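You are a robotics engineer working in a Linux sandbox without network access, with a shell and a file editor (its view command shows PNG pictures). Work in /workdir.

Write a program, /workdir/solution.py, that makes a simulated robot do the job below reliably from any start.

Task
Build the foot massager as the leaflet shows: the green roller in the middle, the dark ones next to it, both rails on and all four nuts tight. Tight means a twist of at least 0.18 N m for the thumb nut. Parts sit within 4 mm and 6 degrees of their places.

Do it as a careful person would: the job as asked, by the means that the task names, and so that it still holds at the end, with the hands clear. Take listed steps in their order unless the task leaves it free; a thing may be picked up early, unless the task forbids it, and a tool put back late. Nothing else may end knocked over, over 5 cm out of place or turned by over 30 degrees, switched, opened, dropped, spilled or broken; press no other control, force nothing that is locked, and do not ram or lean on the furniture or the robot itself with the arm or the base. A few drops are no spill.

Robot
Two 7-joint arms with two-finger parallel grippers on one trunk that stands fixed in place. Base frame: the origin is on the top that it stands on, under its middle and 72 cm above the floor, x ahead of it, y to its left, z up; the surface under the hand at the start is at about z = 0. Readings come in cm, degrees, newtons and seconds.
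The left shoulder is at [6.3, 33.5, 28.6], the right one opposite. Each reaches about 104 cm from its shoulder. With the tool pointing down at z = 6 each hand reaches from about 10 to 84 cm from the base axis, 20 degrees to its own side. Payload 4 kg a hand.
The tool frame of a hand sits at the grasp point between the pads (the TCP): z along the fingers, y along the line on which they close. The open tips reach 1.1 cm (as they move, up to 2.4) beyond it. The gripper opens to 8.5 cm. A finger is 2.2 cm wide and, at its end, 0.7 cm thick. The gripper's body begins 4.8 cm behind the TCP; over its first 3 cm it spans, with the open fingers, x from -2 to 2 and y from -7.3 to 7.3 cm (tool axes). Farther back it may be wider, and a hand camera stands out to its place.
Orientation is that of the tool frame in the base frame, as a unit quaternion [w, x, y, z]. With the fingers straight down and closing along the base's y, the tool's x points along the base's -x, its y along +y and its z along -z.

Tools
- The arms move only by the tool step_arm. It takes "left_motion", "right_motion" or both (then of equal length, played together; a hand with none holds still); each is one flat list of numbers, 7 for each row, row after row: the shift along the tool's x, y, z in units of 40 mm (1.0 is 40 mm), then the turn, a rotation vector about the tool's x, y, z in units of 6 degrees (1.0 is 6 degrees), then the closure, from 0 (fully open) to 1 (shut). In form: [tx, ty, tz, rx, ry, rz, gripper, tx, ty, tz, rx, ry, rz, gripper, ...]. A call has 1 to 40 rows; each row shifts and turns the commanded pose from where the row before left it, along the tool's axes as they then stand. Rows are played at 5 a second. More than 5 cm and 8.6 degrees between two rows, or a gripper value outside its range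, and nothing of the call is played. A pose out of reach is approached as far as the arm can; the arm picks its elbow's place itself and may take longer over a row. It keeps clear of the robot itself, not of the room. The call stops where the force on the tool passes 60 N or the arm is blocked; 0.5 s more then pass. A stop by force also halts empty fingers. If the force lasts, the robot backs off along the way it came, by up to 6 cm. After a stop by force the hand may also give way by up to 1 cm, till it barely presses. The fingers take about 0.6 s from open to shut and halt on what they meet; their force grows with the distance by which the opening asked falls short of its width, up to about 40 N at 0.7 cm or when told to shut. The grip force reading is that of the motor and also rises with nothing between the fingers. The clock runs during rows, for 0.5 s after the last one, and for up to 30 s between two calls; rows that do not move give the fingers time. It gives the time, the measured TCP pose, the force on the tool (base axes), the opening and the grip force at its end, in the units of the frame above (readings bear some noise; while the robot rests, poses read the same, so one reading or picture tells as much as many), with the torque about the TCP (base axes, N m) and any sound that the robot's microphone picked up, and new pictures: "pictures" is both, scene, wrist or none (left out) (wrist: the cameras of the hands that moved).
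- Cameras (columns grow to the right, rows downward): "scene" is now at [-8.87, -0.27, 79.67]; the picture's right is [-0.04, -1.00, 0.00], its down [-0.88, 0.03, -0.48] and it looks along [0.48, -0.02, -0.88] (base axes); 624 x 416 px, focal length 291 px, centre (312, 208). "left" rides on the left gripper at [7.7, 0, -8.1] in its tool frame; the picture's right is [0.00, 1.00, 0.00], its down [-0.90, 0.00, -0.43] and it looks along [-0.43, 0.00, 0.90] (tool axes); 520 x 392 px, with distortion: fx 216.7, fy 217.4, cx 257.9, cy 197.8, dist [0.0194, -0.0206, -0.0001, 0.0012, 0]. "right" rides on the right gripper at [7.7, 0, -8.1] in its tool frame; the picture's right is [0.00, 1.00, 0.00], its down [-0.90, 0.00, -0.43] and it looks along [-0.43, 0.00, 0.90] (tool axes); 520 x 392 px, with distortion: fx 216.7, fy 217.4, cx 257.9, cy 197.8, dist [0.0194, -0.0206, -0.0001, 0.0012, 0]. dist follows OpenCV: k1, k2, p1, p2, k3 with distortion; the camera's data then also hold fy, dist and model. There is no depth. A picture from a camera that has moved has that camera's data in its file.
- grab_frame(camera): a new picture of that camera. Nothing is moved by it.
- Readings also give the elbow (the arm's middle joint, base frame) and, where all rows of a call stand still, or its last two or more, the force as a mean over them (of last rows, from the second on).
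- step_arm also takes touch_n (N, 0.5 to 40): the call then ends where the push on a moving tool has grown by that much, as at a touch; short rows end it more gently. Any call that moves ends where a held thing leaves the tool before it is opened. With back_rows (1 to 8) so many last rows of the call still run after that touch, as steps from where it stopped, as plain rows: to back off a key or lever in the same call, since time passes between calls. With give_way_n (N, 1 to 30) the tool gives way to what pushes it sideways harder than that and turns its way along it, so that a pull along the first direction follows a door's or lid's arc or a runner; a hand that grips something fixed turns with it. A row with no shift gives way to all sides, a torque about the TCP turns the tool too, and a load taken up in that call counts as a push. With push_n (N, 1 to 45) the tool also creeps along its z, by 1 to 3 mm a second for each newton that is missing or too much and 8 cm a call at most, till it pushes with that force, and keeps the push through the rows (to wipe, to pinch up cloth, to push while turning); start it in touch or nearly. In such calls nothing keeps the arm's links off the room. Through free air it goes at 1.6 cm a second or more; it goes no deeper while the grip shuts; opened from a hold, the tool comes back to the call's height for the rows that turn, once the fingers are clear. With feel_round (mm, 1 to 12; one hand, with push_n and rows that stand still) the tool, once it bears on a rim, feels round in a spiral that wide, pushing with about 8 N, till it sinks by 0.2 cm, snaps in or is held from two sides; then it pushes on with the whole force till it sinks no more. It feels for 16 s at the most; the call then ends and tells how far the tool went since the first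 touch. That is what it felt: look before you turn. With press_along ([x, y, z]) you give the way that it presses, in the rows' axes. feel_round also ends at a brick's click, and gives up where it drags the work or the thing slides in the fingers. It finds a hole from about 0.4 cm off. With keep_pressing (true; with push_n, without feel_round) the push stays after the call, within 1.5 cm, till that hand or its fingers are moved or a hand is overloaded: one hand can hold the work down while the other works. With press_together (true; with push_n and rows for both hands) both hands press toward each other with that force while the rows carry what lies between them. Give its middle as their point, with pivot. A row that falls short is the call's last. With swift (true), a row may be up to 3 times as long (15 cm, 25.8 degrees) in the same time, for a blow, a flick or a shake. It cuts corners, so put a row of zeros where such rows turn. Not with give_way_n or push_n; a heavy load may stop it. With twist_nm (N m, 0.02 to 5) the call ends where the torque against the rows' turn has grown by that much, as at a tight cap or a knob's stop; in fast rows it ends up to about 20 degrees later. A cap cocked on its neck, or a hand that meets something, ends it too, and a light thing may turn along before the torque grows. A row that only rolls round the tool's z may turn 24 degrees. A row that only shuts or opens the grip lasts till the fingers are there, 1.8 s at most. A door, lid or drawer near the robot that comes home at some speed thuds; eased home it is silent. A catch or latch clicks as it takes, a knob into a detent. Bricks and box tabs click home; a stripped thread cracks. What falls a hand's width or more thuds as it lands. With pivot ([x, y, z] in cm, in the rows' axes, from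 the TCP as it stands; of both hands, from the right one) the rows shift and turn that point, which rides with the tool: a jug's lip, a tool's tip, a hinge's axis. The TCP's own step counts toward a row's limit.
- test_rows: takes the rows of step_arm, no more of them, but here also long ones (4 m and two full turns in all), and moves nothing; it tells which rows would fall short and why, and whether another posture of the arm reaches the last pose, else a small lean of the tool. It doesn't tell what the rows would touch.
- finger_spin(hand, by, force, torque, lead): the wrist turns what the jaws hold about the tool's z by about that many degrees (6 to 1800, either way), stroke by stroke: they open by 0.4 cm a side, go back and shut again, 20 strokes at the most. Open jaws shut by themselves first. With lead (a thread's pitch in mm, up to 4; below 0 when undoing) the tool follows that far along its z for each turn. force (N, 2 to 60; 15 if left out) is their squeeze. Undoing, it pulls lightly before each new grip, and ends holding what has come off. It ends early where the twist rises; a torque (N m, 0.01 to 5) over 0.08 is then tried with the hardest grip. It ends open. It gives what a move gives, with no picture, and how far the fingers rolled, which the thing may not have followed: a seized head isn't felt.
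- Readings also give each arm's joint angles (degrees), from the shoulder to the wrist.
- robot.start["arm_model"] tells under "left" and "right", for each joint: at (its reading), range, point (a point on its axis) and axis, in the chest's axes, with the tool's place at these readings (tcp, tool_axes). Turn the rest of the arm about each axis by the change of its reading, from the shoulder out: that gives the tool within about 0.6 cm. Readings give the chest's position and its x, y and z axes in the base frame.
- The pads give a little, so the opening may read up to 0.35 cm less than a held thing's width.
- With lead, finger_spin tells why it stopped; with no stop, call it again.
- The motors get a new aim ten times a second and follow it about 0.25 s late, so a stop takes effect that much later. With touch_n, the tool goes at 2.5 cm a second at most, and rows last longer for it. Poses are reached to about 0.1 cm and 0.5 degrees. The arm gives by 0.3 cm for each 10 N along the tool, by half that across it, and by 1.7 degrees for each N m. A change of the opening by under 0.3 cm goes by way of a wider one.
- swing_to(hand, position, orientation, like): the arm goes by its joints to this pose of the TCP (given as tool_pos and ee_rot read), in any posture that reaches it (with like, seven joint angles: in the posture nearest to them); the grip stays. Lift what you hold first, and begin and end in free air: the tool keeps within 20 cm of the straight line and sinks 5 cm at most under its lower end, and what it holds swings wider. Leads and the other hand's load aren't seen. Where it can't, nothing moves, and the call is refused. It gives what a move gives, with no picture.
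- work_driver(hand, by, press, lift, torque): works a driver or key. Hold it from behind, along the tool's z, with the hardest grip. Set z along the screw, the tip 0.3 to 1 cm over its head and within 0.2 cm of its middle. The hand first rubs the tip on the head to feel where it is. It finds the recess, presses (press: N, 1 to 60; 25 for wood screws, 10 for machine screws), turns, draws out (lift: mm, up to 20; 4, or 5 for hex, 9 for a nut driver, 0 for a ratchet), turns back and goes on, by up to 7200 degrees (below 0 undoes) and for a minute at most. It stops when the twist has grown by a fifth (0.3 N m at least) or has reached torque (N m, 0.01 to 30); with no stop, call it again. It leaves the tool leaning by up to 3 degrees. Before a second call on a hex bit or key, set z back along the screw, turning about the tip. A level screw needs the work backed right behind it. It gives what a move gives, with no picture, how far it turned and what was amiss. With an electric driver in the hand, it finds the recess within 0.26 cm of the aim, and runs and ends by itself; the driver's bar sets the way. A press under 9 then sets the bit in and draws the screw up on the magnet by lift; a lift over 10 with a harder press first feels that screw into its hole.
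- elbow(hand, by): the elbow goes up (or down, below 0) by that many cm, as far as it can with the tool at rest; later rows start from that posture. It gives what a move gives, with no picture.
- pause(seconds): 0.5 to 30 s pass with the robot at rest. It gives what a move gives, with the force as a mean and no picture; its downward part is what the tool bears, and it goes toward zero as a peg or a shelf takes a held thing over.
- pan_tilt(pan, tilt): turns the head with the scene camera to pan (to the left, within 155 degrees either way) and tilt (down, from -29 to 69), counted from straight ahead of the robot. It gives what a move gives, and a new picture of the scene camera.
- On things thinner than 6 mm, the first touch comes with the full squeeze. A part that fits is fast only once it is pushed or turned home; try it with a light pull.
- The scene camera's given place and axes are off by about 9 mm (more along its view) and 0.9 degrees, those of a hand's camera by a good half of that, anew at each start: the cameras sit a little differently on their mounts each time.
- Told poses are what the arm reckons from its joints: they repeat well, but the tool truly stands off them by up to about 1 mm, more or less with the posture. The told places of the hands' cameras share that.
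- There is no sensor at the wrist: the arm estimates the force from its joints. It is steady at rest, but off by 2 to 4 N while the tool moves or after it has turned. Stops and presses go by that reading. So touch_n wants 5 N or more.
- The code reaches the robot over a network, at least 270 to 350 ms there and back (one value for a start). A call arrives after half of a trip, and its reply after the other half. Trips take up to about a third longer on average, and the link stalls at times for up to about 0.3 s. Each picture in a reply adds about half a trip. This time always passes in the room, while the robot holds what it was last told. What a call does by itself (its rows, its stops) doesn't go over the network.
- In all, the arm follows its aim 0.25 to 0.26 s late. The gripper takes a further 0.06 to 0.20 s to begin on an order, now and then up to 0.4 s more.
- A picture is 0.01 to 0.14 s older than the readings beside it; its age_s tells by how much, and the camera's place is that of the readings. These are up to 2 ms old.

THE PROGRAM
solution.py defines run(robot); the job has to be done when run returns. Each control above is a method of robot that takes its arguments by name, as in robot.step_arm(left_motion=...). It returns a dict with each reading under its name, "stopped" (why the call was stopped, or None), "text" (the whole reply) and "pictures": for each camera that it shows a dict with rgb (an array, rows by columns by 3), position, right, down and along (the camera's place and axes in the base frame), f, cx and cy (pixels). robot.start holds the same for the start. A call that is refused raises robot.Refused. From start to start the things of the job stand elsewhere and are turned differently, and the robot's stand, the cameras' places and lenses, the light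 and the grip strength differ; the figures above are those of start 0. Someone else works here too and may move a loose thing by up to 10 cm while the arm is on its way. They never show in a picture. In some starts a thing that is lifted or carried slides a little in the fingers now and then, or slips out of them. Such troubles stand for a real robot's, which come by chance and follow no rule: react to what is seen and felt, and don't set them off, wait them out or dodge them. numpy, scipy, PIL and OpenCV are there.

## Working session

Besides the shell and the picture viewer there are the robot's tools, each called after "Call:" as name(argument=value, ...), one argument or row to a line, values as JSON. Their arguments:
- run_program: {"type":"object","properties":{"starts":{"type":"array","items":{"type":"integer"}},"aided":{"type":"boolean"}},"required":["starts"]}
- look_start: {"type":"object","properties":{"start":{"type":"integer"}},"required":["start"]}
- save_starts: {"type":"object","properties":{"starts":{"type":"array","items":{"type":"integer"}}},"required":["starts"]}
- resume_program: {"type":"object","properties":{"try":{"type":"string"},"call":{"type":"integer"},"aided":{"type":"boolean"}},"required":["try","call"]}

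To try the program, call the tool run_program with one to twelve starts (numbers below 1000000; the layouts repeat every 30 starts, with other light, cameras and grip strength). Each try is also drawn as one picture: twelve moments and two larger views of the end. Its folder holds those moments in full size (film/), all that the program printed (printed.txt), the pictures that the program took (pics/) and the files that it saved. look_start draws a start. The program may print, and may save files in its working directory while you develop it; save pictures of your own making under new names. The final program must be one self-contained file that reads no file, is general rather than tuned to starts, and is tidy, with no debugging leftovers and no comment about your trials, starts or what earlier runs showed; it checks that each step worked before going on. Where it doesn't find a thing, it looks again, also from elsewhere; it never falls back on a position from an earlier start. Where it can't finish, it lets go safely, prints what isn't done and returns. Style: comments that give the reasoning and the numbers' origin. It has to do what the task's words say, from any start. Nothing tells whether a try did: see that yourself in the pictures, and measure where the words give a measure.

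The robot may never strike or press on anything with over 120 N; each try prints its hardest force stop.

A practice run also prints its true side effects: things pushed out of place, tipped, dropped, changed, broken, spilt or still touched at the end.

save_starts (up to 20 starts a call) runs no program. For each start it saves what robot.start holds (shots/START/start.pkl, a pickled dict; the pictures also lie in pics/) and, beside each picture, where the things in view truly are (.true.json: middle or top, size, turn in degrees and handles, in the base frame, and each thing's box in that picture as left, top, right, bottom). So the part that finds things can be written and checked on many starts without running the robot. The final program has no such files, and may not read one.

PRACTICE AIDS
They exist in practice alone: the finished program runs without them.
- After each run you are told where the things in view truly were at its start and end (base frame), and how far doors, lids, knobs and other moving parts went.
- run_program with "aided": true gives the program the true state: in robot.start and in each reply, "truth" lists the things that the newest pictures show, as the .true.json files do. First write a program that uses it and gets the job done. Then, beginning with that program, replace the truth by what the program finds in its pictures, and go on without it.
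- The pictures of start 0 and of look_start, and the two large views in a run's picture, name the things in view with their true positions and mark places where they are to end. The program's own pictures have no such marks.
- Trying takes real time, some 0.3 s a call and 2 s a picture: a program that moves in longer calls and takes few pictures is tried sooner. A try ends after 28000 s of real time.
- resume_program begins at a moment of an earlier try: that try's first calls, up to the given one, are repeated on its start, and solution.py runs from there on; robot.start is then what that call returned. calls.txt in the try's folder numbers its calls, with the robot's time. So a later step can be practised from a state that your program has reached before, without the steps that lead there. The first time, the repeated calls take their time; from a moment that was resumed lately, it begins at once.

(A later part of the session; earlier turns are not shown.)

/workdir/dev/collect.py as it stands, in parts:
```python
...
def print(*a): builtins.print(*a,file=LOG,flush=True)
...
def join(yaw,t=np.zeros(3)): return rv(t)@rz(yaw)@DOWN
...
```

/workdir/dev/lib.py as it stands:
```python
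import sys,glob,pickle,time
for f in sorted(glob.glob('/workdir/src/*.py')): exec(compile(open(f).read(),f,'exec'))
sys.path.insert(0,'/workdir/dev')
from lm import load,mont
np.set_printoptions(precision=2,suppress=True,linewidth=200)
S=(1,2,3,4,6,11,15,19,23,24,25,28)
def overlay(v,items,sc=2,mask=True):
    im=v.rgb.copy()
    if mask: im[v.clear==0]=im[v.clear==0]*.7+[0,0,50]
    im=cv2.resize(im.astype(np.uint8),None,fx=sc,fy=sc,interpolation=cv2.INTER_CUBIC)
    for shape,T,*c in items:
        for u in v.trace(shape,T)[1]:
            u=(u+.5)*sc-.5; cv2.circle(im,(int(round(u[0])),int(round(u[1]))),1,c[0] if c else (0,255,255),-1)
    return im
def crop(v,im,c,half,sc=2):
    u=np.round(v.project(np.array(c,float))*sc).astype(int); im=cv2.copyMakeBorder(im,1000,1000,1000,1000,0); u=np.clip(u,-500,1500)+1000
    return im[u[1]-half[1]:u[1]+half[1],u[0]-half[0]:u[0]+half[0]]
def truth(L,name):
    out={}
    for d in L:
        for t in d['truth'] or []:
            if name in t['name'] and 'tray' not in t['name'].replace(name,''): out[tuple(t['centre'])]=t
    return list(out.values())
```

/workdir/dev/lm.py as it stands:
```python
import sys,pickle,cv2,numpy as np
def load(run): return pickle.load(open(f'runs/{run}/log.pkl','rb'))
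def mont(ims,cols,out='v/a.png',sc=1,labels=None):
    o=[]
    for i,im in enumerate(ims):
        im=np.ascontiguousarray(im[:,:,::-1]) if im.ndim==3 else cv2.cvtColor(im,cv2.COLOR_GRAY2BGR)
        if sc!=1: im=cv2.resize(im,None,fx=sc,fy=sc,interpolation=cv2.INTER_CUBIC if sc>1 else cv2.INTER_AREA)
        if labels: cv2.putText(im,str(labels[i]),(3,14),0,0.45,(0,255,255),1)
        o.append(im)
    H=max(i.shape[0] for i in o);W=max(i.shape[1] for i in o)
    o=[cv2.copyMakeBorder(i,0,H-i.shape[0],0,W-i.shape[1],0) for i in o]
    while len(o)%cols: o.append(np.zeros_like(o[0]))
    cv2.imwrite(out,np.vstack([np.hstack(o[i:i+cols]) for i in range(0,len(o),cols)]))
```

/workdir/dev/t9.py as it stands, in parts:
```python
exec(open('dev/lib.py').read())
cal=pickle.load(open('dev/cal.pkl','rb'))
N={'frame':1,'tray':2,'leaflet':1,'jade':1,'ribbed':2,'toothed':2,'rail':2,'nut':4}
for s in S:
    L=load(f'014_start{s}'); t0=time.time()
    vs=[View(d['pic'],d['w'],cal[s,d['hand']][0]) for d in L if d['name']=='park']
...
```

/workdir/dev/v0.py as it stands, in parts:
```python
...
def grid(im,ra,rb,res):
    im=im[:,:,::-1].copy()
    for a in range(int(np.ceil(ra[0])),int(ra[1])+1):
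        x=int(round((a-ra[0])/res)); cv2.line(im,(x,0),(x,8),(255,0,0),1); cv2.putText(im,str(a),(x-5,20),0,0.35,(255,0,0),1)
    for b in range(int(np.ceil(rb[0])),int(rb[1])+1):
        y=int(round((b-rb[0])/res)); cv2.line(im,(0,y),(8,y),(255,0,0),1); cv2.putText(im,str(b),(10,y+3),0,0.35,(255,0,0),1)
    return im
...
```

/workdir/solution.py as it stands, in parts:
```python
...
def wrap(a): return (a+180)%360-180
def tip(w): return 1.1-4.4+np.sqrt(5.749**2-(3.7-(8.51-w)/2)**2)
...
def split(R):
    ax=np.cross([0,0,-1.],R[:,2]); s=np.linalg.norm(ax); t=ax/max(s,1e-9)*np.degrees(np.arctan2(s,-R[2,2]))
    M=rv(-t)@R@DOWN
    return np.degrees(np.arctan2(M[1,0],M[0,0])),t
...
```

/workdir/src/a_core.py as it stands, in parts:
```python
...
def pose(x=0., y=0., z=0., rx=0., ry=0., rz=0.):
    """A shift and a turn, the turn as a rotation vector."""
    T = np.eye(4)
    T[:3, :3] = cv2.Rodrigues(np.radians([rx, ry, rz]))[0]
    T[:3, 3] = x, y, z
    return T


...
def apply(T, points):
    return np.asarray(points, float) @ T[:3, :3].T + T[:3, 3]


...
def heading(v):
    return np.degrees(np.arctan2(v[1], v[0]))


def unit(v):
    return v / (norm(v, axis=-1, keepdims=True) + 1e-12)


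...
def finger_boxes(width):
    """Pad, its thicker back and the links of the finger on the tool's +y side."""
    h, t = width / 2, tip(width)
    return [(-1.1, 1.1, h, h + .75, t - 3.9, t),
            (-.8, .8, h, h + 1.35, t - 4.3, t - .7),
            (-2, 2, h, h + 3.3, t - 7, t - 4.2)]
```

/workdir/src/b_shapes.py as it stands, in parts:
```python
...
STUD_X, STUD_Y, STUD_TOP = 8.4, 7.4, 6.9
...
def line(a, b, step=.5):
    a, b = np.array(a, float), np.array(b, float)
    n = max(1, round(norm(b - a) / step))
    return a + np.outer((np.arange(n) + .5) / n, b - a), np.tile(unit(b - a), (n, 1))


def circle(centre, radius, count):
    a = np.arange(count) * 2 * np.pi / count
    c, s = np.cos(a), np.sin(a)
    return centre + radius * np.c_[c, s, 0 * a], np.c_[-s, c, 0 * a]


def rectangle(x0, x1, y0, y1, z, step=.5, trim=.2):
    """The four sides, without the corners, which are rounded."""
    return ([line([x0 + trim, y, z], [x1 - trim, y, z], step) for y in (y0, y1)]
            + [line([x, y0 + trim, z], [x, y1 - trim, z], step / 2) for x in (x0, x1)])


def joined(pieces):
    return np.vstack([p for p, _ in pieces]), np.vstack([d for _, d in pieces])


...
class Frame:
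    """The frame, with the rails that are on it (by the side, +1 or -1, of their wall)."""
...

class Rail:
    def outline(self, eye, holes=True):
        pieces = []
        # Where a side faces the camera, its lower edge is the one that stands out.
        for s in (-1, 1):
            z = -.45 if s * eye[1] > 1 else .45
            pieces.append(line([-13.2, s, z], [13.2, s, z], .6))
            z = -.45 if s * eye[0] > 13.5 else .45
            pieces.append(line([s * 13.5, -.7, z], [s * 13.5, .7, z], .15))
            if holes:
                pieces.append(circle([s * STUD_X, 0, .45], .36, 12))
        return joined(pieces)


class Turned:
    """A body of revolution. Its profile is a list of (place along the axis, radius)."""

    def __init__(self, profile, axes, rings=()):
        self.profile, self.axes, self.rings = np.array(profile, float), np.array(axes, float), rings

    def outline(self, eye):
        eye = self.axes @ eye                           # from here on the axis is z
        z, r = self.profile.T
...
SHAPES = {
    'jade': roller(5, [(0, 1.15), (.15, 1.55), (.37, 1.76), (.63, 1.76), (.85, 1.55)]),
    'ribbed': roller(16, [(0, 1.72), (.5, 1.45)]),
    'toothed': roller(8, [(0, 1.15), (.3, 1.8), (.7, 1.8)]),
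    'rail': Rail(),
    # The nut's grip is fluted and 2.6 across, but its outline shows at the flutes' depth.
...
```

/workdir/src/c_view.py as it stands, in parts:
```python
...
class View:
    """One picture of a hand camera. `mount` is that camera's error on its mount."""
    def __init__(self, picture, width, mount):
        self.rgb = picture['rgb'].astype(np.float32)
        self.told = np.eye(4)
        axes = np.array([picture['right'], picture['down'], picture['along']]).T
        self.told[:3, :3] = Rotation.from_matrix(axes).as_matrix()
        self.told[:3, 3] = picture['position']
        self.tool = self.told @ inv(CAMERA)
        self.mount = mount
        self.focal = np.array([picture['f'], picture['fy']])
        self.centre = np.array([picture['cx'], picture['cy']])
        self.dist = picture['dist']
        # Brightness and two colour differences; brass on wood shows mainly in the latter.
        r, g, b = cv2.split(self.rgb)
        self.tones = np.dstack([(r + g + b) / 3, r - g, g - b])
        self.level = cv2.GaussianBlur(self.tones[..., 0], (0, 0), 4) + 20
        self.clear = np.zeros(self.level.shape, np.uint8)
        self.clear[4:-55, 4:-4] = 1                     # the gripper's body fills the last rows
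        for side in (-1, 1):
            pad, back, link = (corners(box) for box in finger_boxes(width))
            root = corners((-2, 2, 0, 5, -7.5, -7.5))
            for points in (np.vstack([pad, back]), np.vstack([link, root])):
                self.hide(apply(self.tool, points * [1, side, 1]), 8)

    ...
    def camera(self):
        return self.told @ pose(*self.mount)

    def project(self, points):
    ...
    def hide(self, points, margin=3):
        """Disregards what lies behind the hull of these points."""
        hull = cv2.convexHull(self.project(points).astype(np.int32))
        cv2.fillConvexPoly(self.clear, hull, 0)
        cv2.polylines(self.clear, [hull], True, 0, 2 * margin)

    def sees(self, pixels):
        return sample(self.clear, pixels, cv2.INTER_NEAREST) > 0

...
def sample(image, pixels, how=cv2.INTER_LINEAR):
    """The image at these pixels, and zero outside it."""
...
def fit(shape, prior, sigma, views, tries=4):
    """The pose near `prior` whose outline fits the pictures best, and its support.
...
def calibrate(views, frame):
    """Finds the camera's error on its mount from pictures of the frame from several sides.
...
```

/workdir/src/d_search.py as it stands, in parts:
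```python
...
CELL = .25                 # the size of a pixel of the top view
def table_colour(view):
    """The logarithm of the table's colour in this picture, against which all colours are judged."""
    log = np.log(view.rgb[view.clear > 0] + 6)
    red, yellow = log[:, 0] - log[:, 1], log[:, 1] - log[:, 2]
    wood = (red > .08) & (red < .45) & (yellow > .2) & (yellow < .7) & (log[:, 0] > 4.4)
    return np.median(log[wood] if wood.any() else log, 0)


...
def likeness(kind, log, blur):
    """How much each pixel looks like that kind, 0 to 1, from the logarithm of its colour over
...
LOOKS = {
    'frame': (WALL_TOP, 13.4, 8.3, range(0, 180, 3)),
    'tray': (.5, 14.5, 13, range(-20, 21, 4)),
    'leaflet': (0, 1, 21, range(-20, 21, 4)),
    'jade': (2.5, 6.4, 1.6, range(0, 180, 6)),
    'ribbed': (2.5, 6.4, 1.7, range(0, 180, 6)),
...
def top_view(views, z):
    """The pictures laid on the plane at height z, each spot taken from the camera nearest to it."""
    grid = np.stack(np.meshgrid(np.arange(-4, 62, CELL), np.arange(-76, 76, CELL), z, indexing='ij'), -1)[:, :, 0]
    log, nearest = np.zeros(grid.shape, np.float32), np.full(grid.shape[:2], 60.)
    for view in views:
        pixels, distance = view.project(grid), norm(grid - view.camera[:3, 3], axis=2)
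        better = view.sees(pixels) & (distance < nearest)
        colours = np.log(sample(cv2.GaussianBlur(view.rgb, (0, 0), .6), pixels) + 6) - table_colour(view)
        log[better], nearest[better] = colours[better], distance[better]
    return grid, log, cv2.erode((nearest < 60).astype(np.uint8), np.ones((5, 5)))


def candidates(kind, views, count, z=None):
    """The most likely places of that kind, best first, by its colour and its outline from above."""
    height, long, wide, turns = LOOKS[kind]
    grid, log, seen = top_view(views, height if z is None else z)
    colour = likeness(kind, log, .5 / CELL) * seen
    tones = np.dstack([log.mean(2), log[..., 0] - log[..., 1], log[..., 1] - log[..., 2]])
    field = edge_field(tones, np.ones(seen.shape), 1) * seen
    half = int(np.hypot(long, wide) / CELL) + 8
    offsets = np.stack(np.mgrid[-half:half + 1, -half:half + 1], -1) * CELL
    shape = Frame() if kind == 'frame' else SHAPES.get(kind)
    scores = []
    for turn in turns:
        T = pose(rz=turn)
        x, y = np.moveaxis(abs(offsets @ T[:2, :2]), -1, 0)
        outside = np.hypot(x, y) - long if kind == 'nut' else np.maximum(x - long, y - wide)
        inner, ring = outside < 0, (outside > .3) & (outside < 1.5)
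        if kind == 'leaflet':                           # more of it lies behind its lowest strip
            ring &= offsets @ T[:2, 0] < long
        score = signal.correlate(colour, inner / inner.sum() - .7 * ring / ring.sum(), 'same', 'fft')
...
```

```bash
cd /workdir; cat >> src/d_search.py <<'E'

def colour_share(kind, T, views):
    """How much of the part's upper side, at this pose, has the colour of its kind."""
    _, long, wide, _ = LOOKS[kind]
    x, y = np.meshgrid(np.arange(-long - 1, long + 1, CELL / 2), np.arange(-wide - 1, wide + 1, CELL / 2))
    inner = (abs(np.hypot(x, y) - .75) < .25) if kind == 'nut' else (abs(x) < long - .3) & (abs(y) < .6 * wide)
    points = apply(T, np.dstack([x, y, 0 * x + {'nut': .9, 'rail': .45}.get(kind, 0)]))
    shares = []
    for view in views:
        pixels = view.project(points)
        log = np.log(sample(cv2.GaussianBlur(view.rgb, (0, 0), .6), pixels) + 6) - table_colour(view)
        shares.append(likeness(kind, log, 1 / CELL)[inner & view.sees(pixels)])
    shares = np.concatenate(shares)
    return shares.sum() / (len(shares) + .1 * inner.sum())

E
cat > dev/t11.py <<'E'
exec(open('dev/lib.py').read())
cal=pickle.load(open('dev/cal.pkl','rb'))
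SG={'rail':[1,.4,.6,12,4,1.5],'nut':[.3,.3,.3,3,3,0]}
rng=np.random.default_rng(0)
for s in S[int(sys.argv[1])::2]:
    L=load(f'014_start{s}'); TT=truth(L,''); o=[]
    if s<3: print([np.exp(table_colour(View(d['pic'],d['w'],np.zeros(6)))).round() for d in L if d['hand']=='right'])
    for i,d in enumerate(L):
        if not d['name'].startswith('A '): continue
        c=eval(d['name'][d['name'].index('['):]); t=[t for t in TT if np.allclose(t['centre'],c)][0]
        k=[k for k in SHAPES if k in t['name']][0]
        vs=[View(e['pic'],e['w'],cal[s,e['hand']][0]) for e in L[i:i+2]]
        T0=pose(*c,rz=t['yaw']+(0 if k=='rail' else 90)); sg=np.array(SG.get(k,[.5,.4,.5,0,5,3]),float)
        if k=='nut' and t['tilt']: sg[3:5]=30
        T,sup=fit(SHAPES[k],T0@pose(*(rng.normal(size=6)*sg*[.7,.7,.7,0,0,.5])),sg,vs)
        Tf,supf=fit(SHAPES[k],T0@pose(1,3.1,0,0,0,8),sg,vs)
        e=six(inv(T0)@T)
        o.append('%s e%.2f t%d:%d,%d s%.2f c%.2f (f %.2f %.2f)'%(k[:4],norm(e[:3]),t['tilt'],e[3],e[4],sup,colour_share(k,T,vs),supf,colour_share(k,Tf,vs)))
    print(s,' | '.join(x for x in o),flush=True)
E
export OMP_NUM_THREADS=1 OPENBLAS_NUM_THREADS=1; python dev/t11.py 0 > v/o0 & python dev/t11.py 1 > v/o1; wait; cat v/o0 v/o1
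```

```text
[array([157., 122.,  77.], dtype=float32), array([182., 142.,  90.], dtype=float32), array([137., 103.,  65.], dtype=float32), array([153., 117.,  76.], dtype=float32), array([157., 122.,  81.], dtype=float32), array([162., 125.,  81.], dtype=float32), array([135., 104.,  66.], dtype=float32), array([168., 131.,  83.], dtype=float32), array([157., 120.,  75.], dtype=float32), array([174., 138.,  89.], dtype=float32), array([170., 132.,  81.], dtype=float32), array([157., 122.,  77.], dtype=float32), array([151., 117.,  77.], dtype=float32), array([164., 130.,  84.], dtype=float32), array([174., 142.,  93.], dtype=float32)]
1 toot e0.05 t0:0,0 s0.81 c0.94 (f 0.58 0.26) | ribb e0.13 t0:0,0 s0.79 c0.73 (f 0.64 0.00) | rail e0.07 t0:1,0 s0.93 c0.89 (f 0.39 0.19) | nut e0.08 t0:0,0 s0.75 c0.95 (f 0.47 0.00) | toot e0.11 t0:0,0 s0.83 c0.91 (f 0.54 0.35) | jade e0.08 t0:0,0 s0.75 c0.88 (f 0.45 0.09) | rail e0.06 t3:0,-2 s0.94 c0.89 (f 0.38 0.00) | nut e0.17 t52:43,-29 s0.70 c0.93 (f 0.26 0.00) | nut e0.08 t0:1,0 s0.81 c0.63 (f 0.29 0.00)
3 toot e0.15 t0:0,0 s0.83 c0.95 (f 0.40 0.31) | ribb e0.23 t0:0,0 s0.76 c0.76 (f 0.57 0.00) | rail e0.20 t24:24,-2 s0.92 c0.95 (f 0.19 0.24) | nut e0.15 t0:0,1 s0.77 c0.95 (f 0.12 0.00) | toot e0.04 t0:0,0 s0.79 c0.92 (f 0.49 0.27) | jade e0.11 t0:0,0 s0.69 c0.88 (f 0.46 0.05) | rail e0.15 t7:-2,-2 s0.89 c0.82 (f 0.29 0.00) | nut e0.17 t0:0,0 s0.76 c0.91 (f 0.19 0.00) | nut e0.08 t0:0,0 s0.78 c0.85 (f 0.15 0.00)
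6 toot e0.07 t0:0,0 s0.79 c0.94 (f 0.48 0.17) | ribb e0.16 t0:0,0 s0.74 c0.80 (f 0.57 0.00) | rail e0.14 t0:6,0 s0.88 c0.95 (f 0.31 0.00) | nut e0.12 t0:0,-1 s0.77 c0.95 (f 0.19 0.00) | toot e0.09 t0:0,0 s0.80 c0.92 (f 0.46 0.36) | jade e0.10 t0:0,0 s0.71 c0.93 (f 0.48 0.01) | rail e0.12 t8:-3,1 s0.88 c0.92 (f 0.19 0.32) | nut e0.09 t0:-1,-1 s0.80 c0.68 (f 0.10 0.00) | nut e0.06 t0:0,0 s0.77 c0.90 (f 0.09 0.00)
15 toot e0.06 t0:0,0 s0.81 c0.94 (f 0.51 0.12) | ribb e0.10 t0:0,0 s0.71 c0.89 (f 0.57 0.00) | rail e0.05 t0:4,0 s0.78 c0.92 (f 0.37 0.21) | nut e0.06 t0:0,0 s0.76 c0.95 (f 0.40 0.00) | toot e0.06 t0:0,0 s0.82 c0.93 (f 0.47 0.39) | jade e0.08 t5:0,0 s0.73 c0.90 (f 0.31 0.17) | rail e0.19 t39:5,2 s0.79 c0.94 (f 0.21 0.01) | nut e0.15 t0:0,0 s0.77 c0.84 (f 0.16 0.00) | nut e0.08 t0:0,0 s0.79 c0.64 (f 0.09 0.00)
23 toot e0.11 t0:0,0 s0.85 c0.93 (f 0.44 0.06) | ribb e0.13 t0:0,0 s0.81 c0.81 (f 0.54 0.00) | rail e0.13 t0:2,0 s0.92 c0.92 (f 0.33 0.19) | nut e0.18 t18:-14,-9 s0.78 c0.95 (f 0.22 0.00) | toot e0.07 t0:0,0 s0.81 c0.93 (f 0.49 0.34) | jade e0.19 t0:0,0 s0.68 c0.90 (f 0.38 0.08) | rail e0.07 t4:2,-1 s0.79 c0.74 (f 0.26 0.00) | nut e0.17 t0:1,0 s0.79 c0.95 (f 0.20 0.00) | nut e0.09 t0:0,-2 s0.77 c0.72 (f 0.17 0.00)
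25 toot e0.03 t0:0,0 s0.80 c0.94 (f 0.46 0.27) | ribb e0.16 t0:0,0 s0.76 c0.76 (f 0.58 0.00) | rail e0.14 t0:4,0 s0.86 c0.90 (f 0.32 0.20) | nut e0.05 t0:-1,1 s0.80 c0.95 (f 0.19 0.00) | toot e0.02 t12:0,5 s0.79 c0.95 (f 0.39 0.27) | jade e0.17 t11:0,0 s0.70 c0.86 (f 0.33 0.00) | rail e0.15 t0:-5,0 s0.76 c0.75 (f 0.33 0.00) | nut e0.10 t0:0,1 s0.75 c0.88 (f 0.20 0.00) | nut e0.05 t0:-1,-1 s0.78 c0.79 (f 0.25 0.00)
[array([148., 124.,  84.], dtype=float32), array([175., 147.,  99.], dtype=float32), array([145., 118.,  81.], dtype=float32), array([150., 124.,  86.], dtype=float32), array([159., 132.,  94.], dtype=float32), array([157., 131.,  90.], dtype=float32), array([137., 112.,  77.], dtype=float32), array([167., 140.,  95.], dtype=float32), array([187., 158., 106.], dtype=float32), array([177., 148., 100.], dtype=float32), array([192., 163., 116.], dtype=float32), array([169., 141.,  99.], dtype=float32), array([150., 121.,  84.], dtype=float32), array([162., 137.,  96.], dtype=float32), array([212., 181., 133.], dtype=float32)]
2 toot e0.05 t0:0,0 s0.78 c0.93 (f 0.51 0.18) | ribb e0.15 t0:0,0 s0.76 c0.72 (f 0.58 0.00) | rail e0.10 t0:6,0 s0.91 c0.95 (f 0.44 0.28) | nut e0.10 t0:1,0 s0.74 c0.95 (f 0.25 0.00) | toot e0.07 t0:0,0 s0.81 c0.93 (f 0.50 0.36) | jade e0.06 t8:0,-4 s0.71 c0.82 (f 0.28 0.14) | rail e0.08 t0:1,0 s0.87 c0.76 (f 0.26 0.00) | nut e0.14 t0:0,-1 s0.80 c0.67 (f 0.21 0.00) | nut e0.05 t0:0,-1 s0.76 c0.70 (f 0.09 0.00)
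4 toot e0.06 t0:0,0 s0.81 c0.93 (f 0.49 0.09) | ribb e0.14 t0:0,0 s0.81 c0.92 (f 0.58 0.00) | rail e0.10 t0:0,0 s0.91 c0.94 (f 0.31 0.00) | nut e0.18 t0:2,0 s0.74 c0.71 (f 0.15 0.00) | toot e0.08 t0:0,0 s0.82 c0.92 (f 0.58 0.34) | jade e0.07 t79:0,0 s0.70 c0.85 (f 0.50 0.06) | rail e0.13 t4:-1,-1 s0.81 c0.85 (f 0.47 0.28) | nut e0.08 t0:-1,0 s0.77 c0.73 (f 0.36 0.00) | nut e0.11 t0:0,0 s0.80 c0.78 (f 0.25 0.00)
11 toot e0.13 t0:0,0 s0.78 c0.92 (f 0.43 0.22) | ribb e0.23 t0:0,0 s0.72 c0.78 (f 0.58 0.00) | rail e0.11 t0:-5,0 s0.79 c0.92 (f 0.36 0.03) | nut e0.14 t0:0,1 s0.78 c0.95 (f 0.18 0.00) | toot e0.07 t0:0,0 s0.81 c0.94 (f 0.46 0.43) | jade e0.16 t0:0,0 s0.72 c0.89 (f 0.45 0.06) | rail e0.16 t6:2,2 s0.87 c0.80 (f 0.31 0.00) | nut e0.13 t0:0,1 s0.78 c0.76 (f 0.32 0.00) | nut e0.17 t0:1,-1 s0.79 c0.84 (f 0.08 0.00)
19 toot e0.13 t0:0,0 s0.80 c0.94 (f 0.53 0.24) | ribb e0.20 t0:0,0 s0.79 c0.75 (f 0.65 0.00) | rail e0.13 t0:4,0 s0.91 c0.92 (f 0.45 0.06) | nut e0.20 t0:-1,0 s0.75 c0.78 (f 0.32 0.00) | toot e0.09 t0:0,0 s0.82 c0.93 (f 0.53 0.39) | jade e0.10 t3:0,-3 s0.71 c0.88 (f 0.41 0.08) | rail e0.14 t0:-1,0 s0.88 c0.77 (f 0.23 0.31) | nut e0.15 t0:1,-1 s0.79 c0.68 (f 0.30 0.00) | nut e0.08 t0:0,-1 s0.79 c0.76 (f 0.25 0.00)
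24 toot e0.04 t0:0,0 s0.79 c0.94 (f 0.55 0.26) | ribb e0.15 t0:0,0 s0.78 c0.73 (f 0.62 0.00) | rail e0.06 t0:3,0 s0.94 c0.89 (f 0.40 0.20) | nut e0.13 t0:0,0 s0.76 c0.95 (f 0.34 0.00) | toot e0.04 t0:0,0 s0.80 c0.93 (f 0.51 0.37) | jade e0.07 t0:0,0 s0.71 c0.88 (f 0.40 0.06) | rail e0.19 t27:-15,0 s0.87 c0.95 (f 0.26 0.37) | nut e0.07 t0:0,0 s0.77 c0.83 (f 0.20 0.00) | nut e0.05 t0:0,0 s0.79 c0.83 (f 0.33 0.00)
28 toot e0.05 t0:0,0 s0.80 c0.95 (f 0.44 0.24) | ribb e0.18 t0:0,0 s0.74 c0.78 (f 0.59 0.00) | rail e0.12 t0:3,0 s0.80 c0.90 (f 0.32 0.19) | nut e0.17 t0:0,0 s0.82 c0.77 (f 0.10 0.00) | toot e0.06 t79:0,0 s0.68 c0.94 (f 0.28 0.21) | jade e0.13 t0:0,0 s0.67 c0.91 (f 0.31 0.05) | rail e0.12 t23:-21,-1 s0.91 c0.94 (f 0.27 0.34) | nut e0.09 t0:-1,0 s0.76 c0.90 (f 0.21 0.00) | nut e0.11 t0:0,1 s0.77 c0.68 (f 0.17 0.04)
```

```bash
cd /workdir; python - <<'E'
s=open('src/b_shapes.py').read()
i=s.index("class Rail:"); j=s.index("class Turned")
s=s[:i]+'''class Rail:
    """27 x 2 x 0.9, with a hole 0.72 wide for each stud."""

    def outline(self, eye, holes=True):
        pieces = rectangle(-13.5, 13.5, -1, 1, .45, .5, .3)
        for s in (-1, 1):
            if s * eye[1] - 1 > .2 * eye[2]:            # enough of this side shows to see its lower edge
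                pieces.append(line([-13.2, s, -.45], [13.2, s, -.45]))
            if holes:
                pieces.append(circle([s * STUD_X, 0, .45], .36, 16))
        return joined(pieces)


'''+s[j:]
open('src/b_shapes.py','w').write(s)
E
cat > dev/t12.py <<'E'
exec(open('dev/lib.py').read())
cal=pickle.load(open('dev/cal.pkl','rb'))
rng=np.random.default_rng(0); ims=[]
for s in S:
    L=load(f'014_start{s}'); TT=truth(L,''); o=[]
    for i,d in enumerate(L):
        if not d['name'].startswith('A cover'): continue
        c=eval(d['name'][d['name'].index('['):]); t=[t for t in TT if np.allclose(t['centre'],c)][0]
        vs=[View(e['pic'],e['w'],cal[s,e['hand']][0]) for e in L[i:i+2]]
        T0=pose(*c,rz=t['yaw']); P0=T0@pose(*rng.normal(size=3)*.25)
        R=[fit(SHAPES['rail'],P0@pose(rx=r),[.5,.3,.4,8,3,1],vs) for r in (0,-20,20,-40,40)]
        T,sup=max(R,key=lambda r:r[1]); e=six(inv(T0)@T)
        o.append('e%.2f t%d:%.0f,%.0f s%.2f '%(norm(e[:3]),t['tilt'],e[3],e[4],sup)+' '.join('%d/%.2f'%(six(inv(T0)@r[0])[3],r[1]) for r in R))
        if t['tilt']>12: ims+=[overlay(v,[(SHAPES['rail'],T)],1)[::-1,::-1] for v in vs]
    print(s,' | '.join(x for x in o),flush=True)
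mont(ims,4,sc=.75)
E
export OMP_NUM_THREADS=1; python dev/t12.py
```

```text
1 e0.06 t0:1,0 s0.94 1/0.94 0/0.94 1/0.94 0/0.94 2/0.93 | e0.07 t3:1,-3 s0.93 2/0.92 1/0.93 2/0.92 0/0.92 5/0.90
2 e0.07 t0:3,0 s0.90 1/0.90 0/0.90 2/0.90 0/0.89 2/0.90 | e0.10 t0:2,0 s0.88 0/0.88 0/0.87 1/0.88 0/0.87 2/0.88
3 e0.21 t24:22,-2 s0.82 -7/0.62 -13/0.66 20/0.81 -18/0.66 21/0.82 | e0.10 t7:-6,-2 s0.91 -5/0.91 -6/0.91 -5/0.91 -6/0.91 -4/0.90
4 e0.09 t0:-1,0 s0.93 1/0.92 0/0.93 1/0.91 0/0.93 2/0.91 | e0.09 t4:-8,-2 s0.91 -4/0.82 -4/0.82 -2/0.82 -7/0.91 -1/0.83
6 e0.13 t0:2,0 s0.85 2/0.85 1/0.85 3/0.84 0/0.85 3/0.84 | e0.09 t8:-7,2 s0.89 -7/0.89 -7/0.89 -6/0.89 -8/0.89 -5/0.89
11 e0.13 t0:2,-0 s0.80 2/0.80 1/0.80 3/0.80 0/0.80 3/0.80 | e0.12 t6:5,3 s0.89 3/0.89 3/0.89 4/0.89 2/0.88 4/0.89
15 e0.02 t0:1,0 s0.80 2/0.80 1/0.80 3/0.80 0/0.80 5/0.79 | e0.06 t39:42,2 s0.91 0/0.68 -11/0.66 41/0.91 -13/0.66 41/0.91
19 e0.13 t0:3,0 s0.93 2/0.93 1/0.93 2/0.93 0/0.92 3/0.92 | e0.16 t0:-1,-0 s0.90 0/0.90 0/0.90 0/0.89 -1/0.90 1/0.89
23 e0.12 t0:1,-0 s0.93 1/0.93 0/0.93 2/0.93 0/0.93 3/0.92 | e0.06 t4:5,-2 s0.87 2/0.82 1/0.82 5/0.87 0/0.84 7/0.86
24 e0.04 t0:2,0 s0.94 1/0.94 0/0.94 1/0.94 0/0.93 2/0.94 | e0.10 t27:-25,-1 s0.91 -24/0.91 -24/0.91 -23/0.91 -24/0.91 -22/0.90
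25 e0.10 t0:1,0 s0.91 1/0.91 1/0.91 2/0.91 0/0.91 2/0.89 | e0.12 t0:-0,0 s0.80 -1/0.80 -1/0.80 0/0.80 -2/0.80 0/0.80
28 e0.10 t0:1,-0 s0.86 2/0.85 1/0.86 2/0.85 0/0.86 3/0.84 | e0.11 t23:-23,-2 s0.86 -21/0.85 -21/0.86 -18/0.83 -22/0.86 -19/0.84
```

View /workdir/v/a.png

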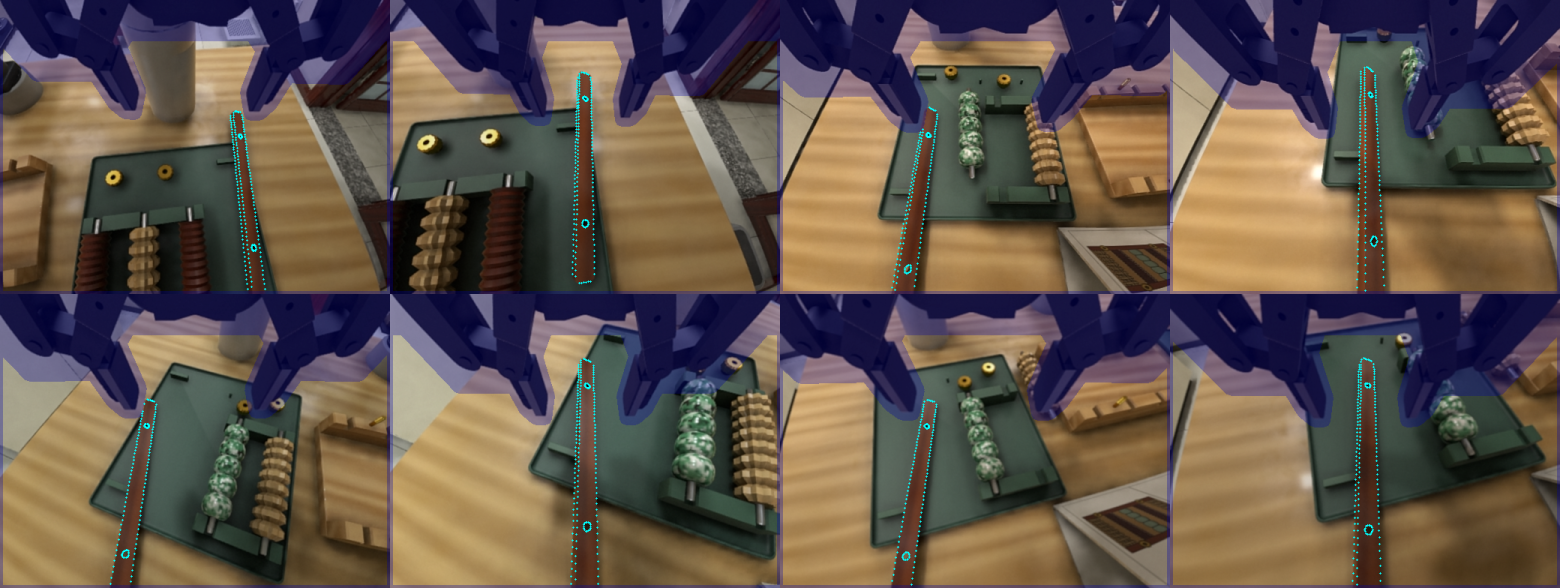

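```bash
cd /workdir; cat > dev/t13.py <<'E'
exec(open('dev/lib.py').read())
from v0 import grid
cal=pickle.load(open('dev/cal.pkl','rb')); ims=[]
for s,key,h,c,z in ((3,'park','left',(31,31.5),3.2),(15,'park','right',(31,-26.5),3.2),(15,'A cover rail [42','right',(31,-26.5),1.7),(25,'B jade','right',(31,-31.5),1.1)):
    L=load(f'014_start{s}'); d=[d for d in L if d['name'].startswith(key) and d['hand']==h][0]
    v=View(d['pic'],d['w'],cal[s,h][0]); print(v.camera[:3,3]-[*c,0],truth(L,'tray')[0])
    ra,rb,res=(-16,16),(-14.5,14.5),.045
    a=np.arange(*ra,res);b=np.arange(*rb,res); P=np.array([*c,z])+a[None,:,None]*[1,0,0]+b[:,None,None]*[0,1,0]
    im=np.clip(sample(v.rgb,v.project(P),cv2.INTER_CUBIC)*1.9,0,255).astype(np.uint8)
    ims.append(grid(im,ra,rb,res)[:,:,::-1])
mont(ims,2)
E
python dev/t13.py
```

```text
[10.35  -1.93  38.979] {'name': 'green roller tray', 'centre': [31.0, 31.5, 1.6], 'size': [26.0, 29.0, 3.2], 'yaw': -90.0, 'tilt': 0, 'foot_top_z': [0.0, 3.2]}
[ 9.11   1.127 38.315] {'name': 'green spares tray', 'centre': [31.0, -26.5, 1.6], 'size': [26.0, 29.0, 3.2], 'yaw': -90.0, 'tilt': 0, 'foot_top_z': [0.0, 3.2]}
[15.046 -0.132 24.137] {'name': 'green spares tray', 'centre': [31.0, -26.5, 1.6], 'size': [26.0, 29.0, 3.2], 'yaw': -90.0, 'tilt': 0, 'foot_top_z': [0.0, 3.2]}
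[13.241  4.788 17.919] {'name': 'green spares tray', 'centre': [31.0, -31.5, 1.6], 'size': [26.0, 29.0, 3.2], 'yaw': -90.0, 'tilt': 0, 'foot_top_z': [0.0, 3.2]}
```

View /workdir/v/a.png

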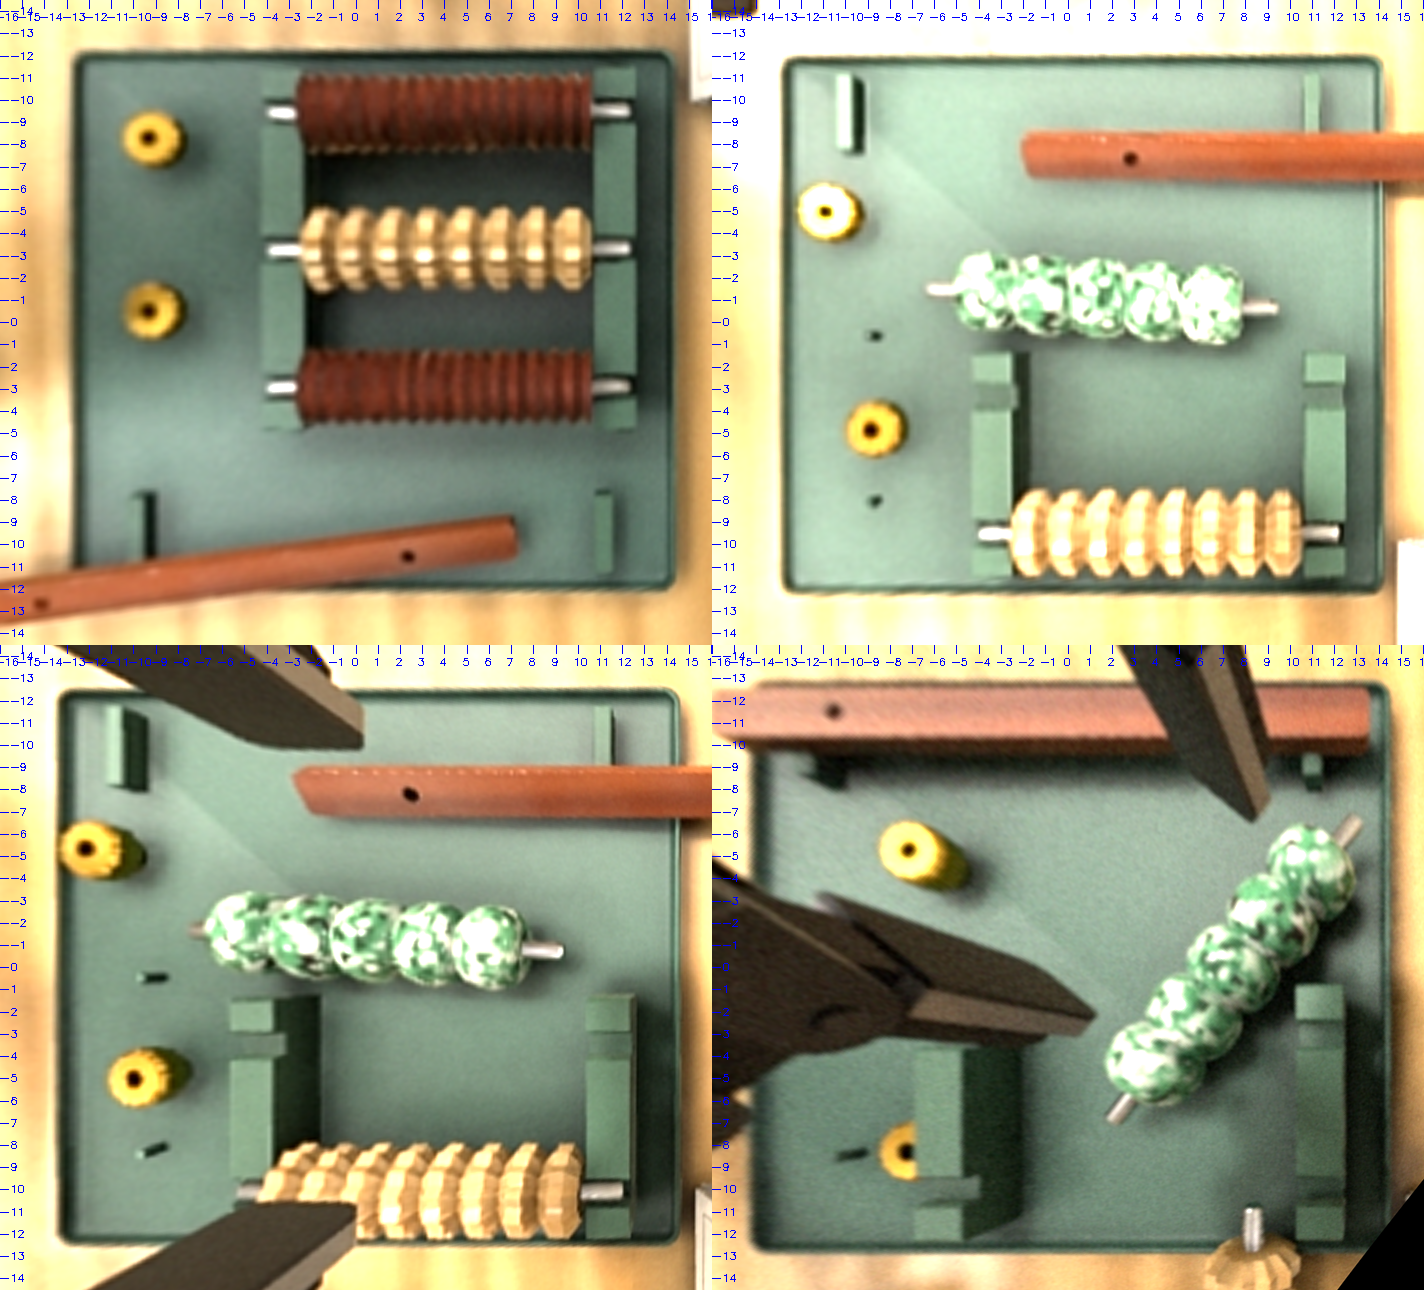

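```bash
cd /workdir; sed -i 's/self.hide(apply(self.tool, points \* \[1, side, 1\]), 8)/self.hide(apply(self.tool, points * [1, side, 1]), 3 if mount.any() else 12)/' src/c_view.py
cat >> src/d_search.py <<'E'

def best_fit(kind, T, views, guesses):
    """The best of several fits. Each guess is (turn from T, sigma, handicap for being unusual)."""
    fits = [(fit(SHAPES[kind], T @ turn, sigma, views, 2), handicap) for turn, sigma, handicap in guesses]
    return max(fits, key=lambda f: f[0][1] - f[1])[0]


def levelled(T):
    """The same place and heading, without any tilt."""
    return pose(*T[:3, 3], rz=heading(T[:, 0]))


def slant(T):
    """The angle between a pose's z axis and the vertical."""
    return np.degrees(np.arccos(np.clip(T[2, 2], -1, 1)))


def fit_loose(kind, T, views):
    """Fits a part that lies about at T, in any of the ways it can lie. None if it isn't there."""
    if kind == 'nut':
        T, loose = pose(*T[:2, 3], 1.2), [.4, .4, .3, 12, 12, 0]
        found, share = best_fit(kind, T, views, [(pose(), [.4, .4, .3, 0, 0, 0], 0), (pose(), loose, .04),
                                                 (pose(rx=180), [.4, .4, .3, 0, 0, 0], .02)])
        if share < .68:                                 # it may lie on its rim and its boss
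            found, share = max([(found, share), best_fit(kind, T, views, [
                (pose(rz=a) @ pose(rx=b), loose, 0) for a in range(0, 360, 45) for b in (52, 90)])],
                key=lambda f: f[1])
    elif kind == 'rail':                                # it may lean on a rim or a support
        found, share = best_fit(kind, levelled(T), views, [(pose(rx=a), [.8, .4, .5, 8, 3, 1.5], abs(a) / 2000)
                                                           for a in (0, -25, 25, -45, 45)])
    else:
        found, share = fit(SHAPES[kind], levelled(T), [.5, .4, .5, 0, 5, 3], views)
    # True fits reach 0.6 or more in both; a wrong place stays under 0.45 in colour.
    there = share > .52 and colour_share(kind, found, views[-1:] if len(views) > 2 else views) > .5
    return found if there else None

E
cat > src/e_room.py <<'E'

# ---------------------------------------------------------------- clearance

def block(T, box, is_round=False):
    """An obstacle: a box in the axes of T, or the cylinder along x that fits into it."""
    low, high = np.array(box[::2], float), np.array(box[1::2], float)
    return inv(T @ pose(*(low + high) / 2)), abs(high - low) / 2, is_round


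def clearance(points, blocks):
    """The least distance of the points from the blocks; below zero where they overlap."""
    least = 9.
    middle = points.mean(0)
    spread = norm(points - middle, axis=1).max()
    for into, half, is_round in blocks:
        if norm(np.maximum(abs(apply(into, middle)) - half, 0)) < spread + least:
            local = abs(apply(into, points))
            over = np.c_[local[:, 0] - half[0], norm(local[:, 1:], axis=1) - half[1]] if is_round else local - half
            least = min(least, (norm(np.maximum(over, 0), axis=1) + np.minimum(over.max(1), 0)).min())
    return least


def lattice(box, step):
    axes = [np.linspace(a, b, 2 + int(abs(b - a) / step)) for a, b in zip(box[::2], box[1::2])]
    return np.stack(np.meshgrid(*axes), -1).reshape(-1, 3)


def hand_points(opening, shut_to=None):
    """Points that fill the hand, and the room its fingers sweep while they shut."""
    fingers = [lattice(box, step) for width in {opening, shut_to or opening}
               for box, step in zip(finger_boxes(width), (.6, 1, 1.5))]
    fingers = np.vstack(fingers)
    knuckles, body, camera = (-2, 2, -7, 7, -9, -5.5), (-4, 4, -4.5, 4.5, -30, -7), (4, 10.3, -3, 3, -12, -7)
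    return np.vstack([fingers, fingers * [1, -1, 1]] + [lattice(box, 3) for box in (knuckles, body, camera)])


def part_points(kind):
    if kind == 'rail':
        return lattice((-13.5, 13.5, -1, 1, -.45, .45), 2)
    if kind == 'nut':
        return np.vstack([circle([0, 0, z], r, 12)[0] for z, r in ((-.9, .8), (-.3, 1.3), (.9, 1.3))])
    rings = [circle([0, 0, x], 1.75, 12)[0] for x in np.linspace(-6.4, 6.4, 7)]
    return np.vstack(rings + [circle([0, 0, x], .3, 4)[0] for x in (-8.1, 8.1)])[:, [2, 0, 1]]


def part_blocks(kind, T):
    if kind == 'rail':
        return [block(T, (-13.5, 13.5, -1, 1, -.45, .45))]
    if kind == 'nut':
        return [block(T @ pose(ry=90), (-.9, .9, -1.3, 1.3, -1.3, 1.3), True)]
    return [block(T, (-x, x, -r, r, -r, r), True) for x, r in ((6.4, 1.7), (8.1, .3))]


def frame_blocks(T):
    boxes = [(-13.5, 13.5, -8.3, 8.3, 0, 1.5)]
    for s in (-1, 1):
        boxes.append((-13.5, 13.5, s * 6.5, s * 8.3, 0, WALL_TOP))
        boxes += [(x - .3, x + .3, s * STUD_Y - .3, s * STUD_Y + .3, 0, STUD_TOP) for x in (-STUD_X, STUD_X)]
    return [block(T, box) for box in boxes]


def tray_blocks(T, side):
    """The rim, the roller racks, the rail supports and the nut pegs of the tray on that side."""
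    rack_end = 4.8 if side > 0 else -1.4                # three notches on the left, two on the right
    boxes = [(x - .9, x + .9, -11.4 * side, rack_end * side, 0, 3.2) for x in (-3.4, 11.4)]
    boxes += [(-10.2, -9.8, y * side - .2, y * side + .2, 0, 1.6) for y in (-8.5, -.5)]
    for s in (-1, 1):
        boxes += [(s * 14.1, s * 14.5, -13, 13, 0, 1.15), (-14.5, 14.5, s * 12.6, s * 13, 0, 1.15),
                  (s * 10.6, s * 11.4, 8 * side, 12 * side, 0, 1.7)]
    return [block(T, box) for box in boxes]


def leaflet_blocks(T):
    """The leaflet, which leans back by 27 degrees from its foot, and the cabinet behind it."""
    return [block(T @ pose(ry=27), (0, 1, -21, 21, 0, 30)), block(T, (8.5, 40, -27, 27, 0, 60))]


# The head's pole and the two arm stands: the robot keeps clear of them, but not what it carries.
STANDS = [block(pose(x, y, ry=-90), (0, 30, -r, r, -r, r), True)
          for x, y, r in ((0, 0, 5), (6.3, 33.5, 5.5), (6.3, -33.5, 5.5))]

E
cat > src/f_arm.py <<'E'

# ---------------------------------------------------------------- the arms

DOWN = pose(rx=180)        # fingers down, camera toward +x
WRIST = 30.95              # from the TCP back to the wrist's centre
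NEAREST, FARTHEST = 25.3, 72.5     # the elbow's stops keep the wrist 24.3 to 73.5 from the shoulder
ROLL_LIMIT = 150           # the last joint turns 175 degrees each way


def hand_at(x, y, z, facing=0.):
    """The tool pointing down, with its camera on the side of `facing`."""
    return pose(x, y, z, rz=facing) @ DOWN


def raised(T, by):
    return pose(z=by) @ T


def facing_and_lean(T):
    """Splits the tool's orientation into a turn about the vertical and a lean (a rotation vector)."""
    axis = np.cross(-UP, T[:3, 2])
    lean = unit(axis) * np.degrees(np.arctan2(norm(axis), -T[2, 2]))
    return heading((pose(0, 0, 0, *-lean) @ T)[:, 0]), lean


class Arm:
    def __init__(self, name, reply):
        self.name, self.side = name, 1 if name == 'left' else -1
        self.shoulder = np.array([6.3, 33.5 * self.side, 28.6])
        self.mount = np.zeros(6)
        self.read(reply)
        self.T = self.measured         # where the rows so far have put the tool
        self.width = OPEN              # the opening asked for
        self.load = self.grip = None   # the kind of part it holds, and the tool's pose in that part's axes

    def read(self, reply):
        self.measured = pose(*reply[self.name + '_tool_pos'])
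        self.measured[:3, :3] = Rotation.from_quat(np.roll(reply[self.name + '_ee_rot'], -1)).as_matrix()
        self.opening = reply[self.name + '_gripper_width']
        self.joints = reply[self.name + '_joint angles']

    def wrist(self, T):
        return T[:3, 3] - WRIST * T[:3, 2] - self.shoulder

    def roll(self, T):
        """About how far the last joint is turned in this pose."""
        return wrap(facing_and_lean(T)[0] - heading(self.wrist(T)))

    def reaches(self, T):
        return NEAREST + .3 < norm(self.wrist(T)) < FARTHEST and abs(self.roll(T)) < ROLL_LIMIT

    def points(self):
        """The hand and what it holds, in the tool's axes."""
        hand = hand_points(self.opening)
        return np.vstack([hand, apply(inv(self.grip), part_points(self.load))]) if self.load else hand

    def path(self, start, goal, step):
        """Poses one row apart on the straight way to the goal. The tool turns the way round that
        the wrist allows, and rises where the wrist would come too near the shoulder."""
        (facing, lean), (_, goal_lean) = facing_and_lean(start), facing_and_lean(goal)
        roll = self.roll(start)
        if start is self.T:                             # near a half turn only the joint tells which way
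            joint = -self.side * self.joints[6]
            roll = joint + wrap(roll - joint)
        turn = self.roll(goal) - roll + wrap(heading(self.wrist(goal)) - heading(self.wrist(start)))
        shift = goal[:3, 3] - start[:3, 3]
        rows = max(norm(shift) / step, np.hypot(turn, norm(goal_lean - lean)) / 8, .1)
        poses, last = [start], start
        for u in np.linspace(0, 1, int(rows * 12) + 2)[1:]:
            T = pose(*start[:3, 3] + u * shift, *lean + u * (goal_lean - lean)) @ hand_at(0, 0, 0, facing + u * turn)
            x, y, z = self.wrist(T)
            if x * x + y * y < NEAREST ** 2:
                T[2, 3] += max(0, np.sqrt(NEAREST ** 2 - x * x - y * y) - z)
            stride = six(inv(poses[-1]) @ T)
            if last is not poses[-1] and (norm(stride[:3]) > step or norm(stride[3:]) > 8.3):
                poses.append(last)
            last = T
        return poses[1:] + [last]

    def rows(self, goals, step=4.5):
        """Rows through the goals, with a still row at each so that no corner is cut."""
        rows = []
        for goal in goals:
            for T in self.path(self.T, goal, step):
                rows.append([*six(inv(self.T) @ T) / [4, 4, 4, 6, 6, 6], self.still()[6]])
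                self.T = T
            self.T = self.T.copy()
            rows.append(self.still())
        return rows

    def still(self):
        return [0.] * 6 + [1 - self.width / OPEN]

E
cat > src/g_job.py <<'E'

# ---------------------------------------------------------------- the job

ROLLERS = {0: 'jade', -1: 'ribbed', 1: 'ribbed', -2: 'toothed', 2: 'toothed'}    # by slot, as on the leaflet
STUDS = list(itertools.product((-1, 1), (-1, 1)))                                # (end, side)
WIDTHS = {'jade': 3.4, 'ribbed': 3.4, 'toothed': 3.4, 'rail': 2., 'nut': 2.55}
TORQUE = .3                # N m: well over the 0.18 asked for, and half of what the fingers can turn


class Mishap(Exception):
    """An attempt failed in a way that another attempt may mend."""


def grasps(kind, part):
    """Ways to grip a part, as (cost, the tool's pose, the tool's pose in the part's axes, opening).
    `depth` is how far the tips reach past the part's middle, `spare` how much wider they come open."""
    if kind == 'nut':
        pitches = range(-24, 25, 6) if slant(part) < 5 else range(-90, 91, 6)
        options = [{spin: 0 for spin in range(0, 360, 15)}, {0: 0}, {0: 0},
                   {a: .08 * abs(a) + bool(a) for a in pitches}, {.3: 0, 0: .7}, {1.5: 0, .8: .6}]
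    elif kind == 'rail':
        # 2.8 from the middle, the inner finger will pass between two rollers.
        options = [{0: 0, 180: 0}, {0: 0, -6: .7, 6: .7, -12: 2, 12: 2}, {2.8: 0, -2.8: 1.5, 0: 2, 5: 2.5},
                   {a: .1 * abs(a) for a in range(-12, 13, 4)}, {.3: 0, .1: .7, -.1: 2}, {1.6: 0, .9: .5}]
    else:
        options = [{0: 0, 180: 0}, {a: 0 for a in range(-32, 33, 8)}, {x: .25 * abs(x) for x in range(-2, 5)},
                   {a: .1 * abs(a) for a in range(-15, 16, 5)}, {.9: 0, .5: .8}, {1.4: 0, .8: .5}]
    ways = []
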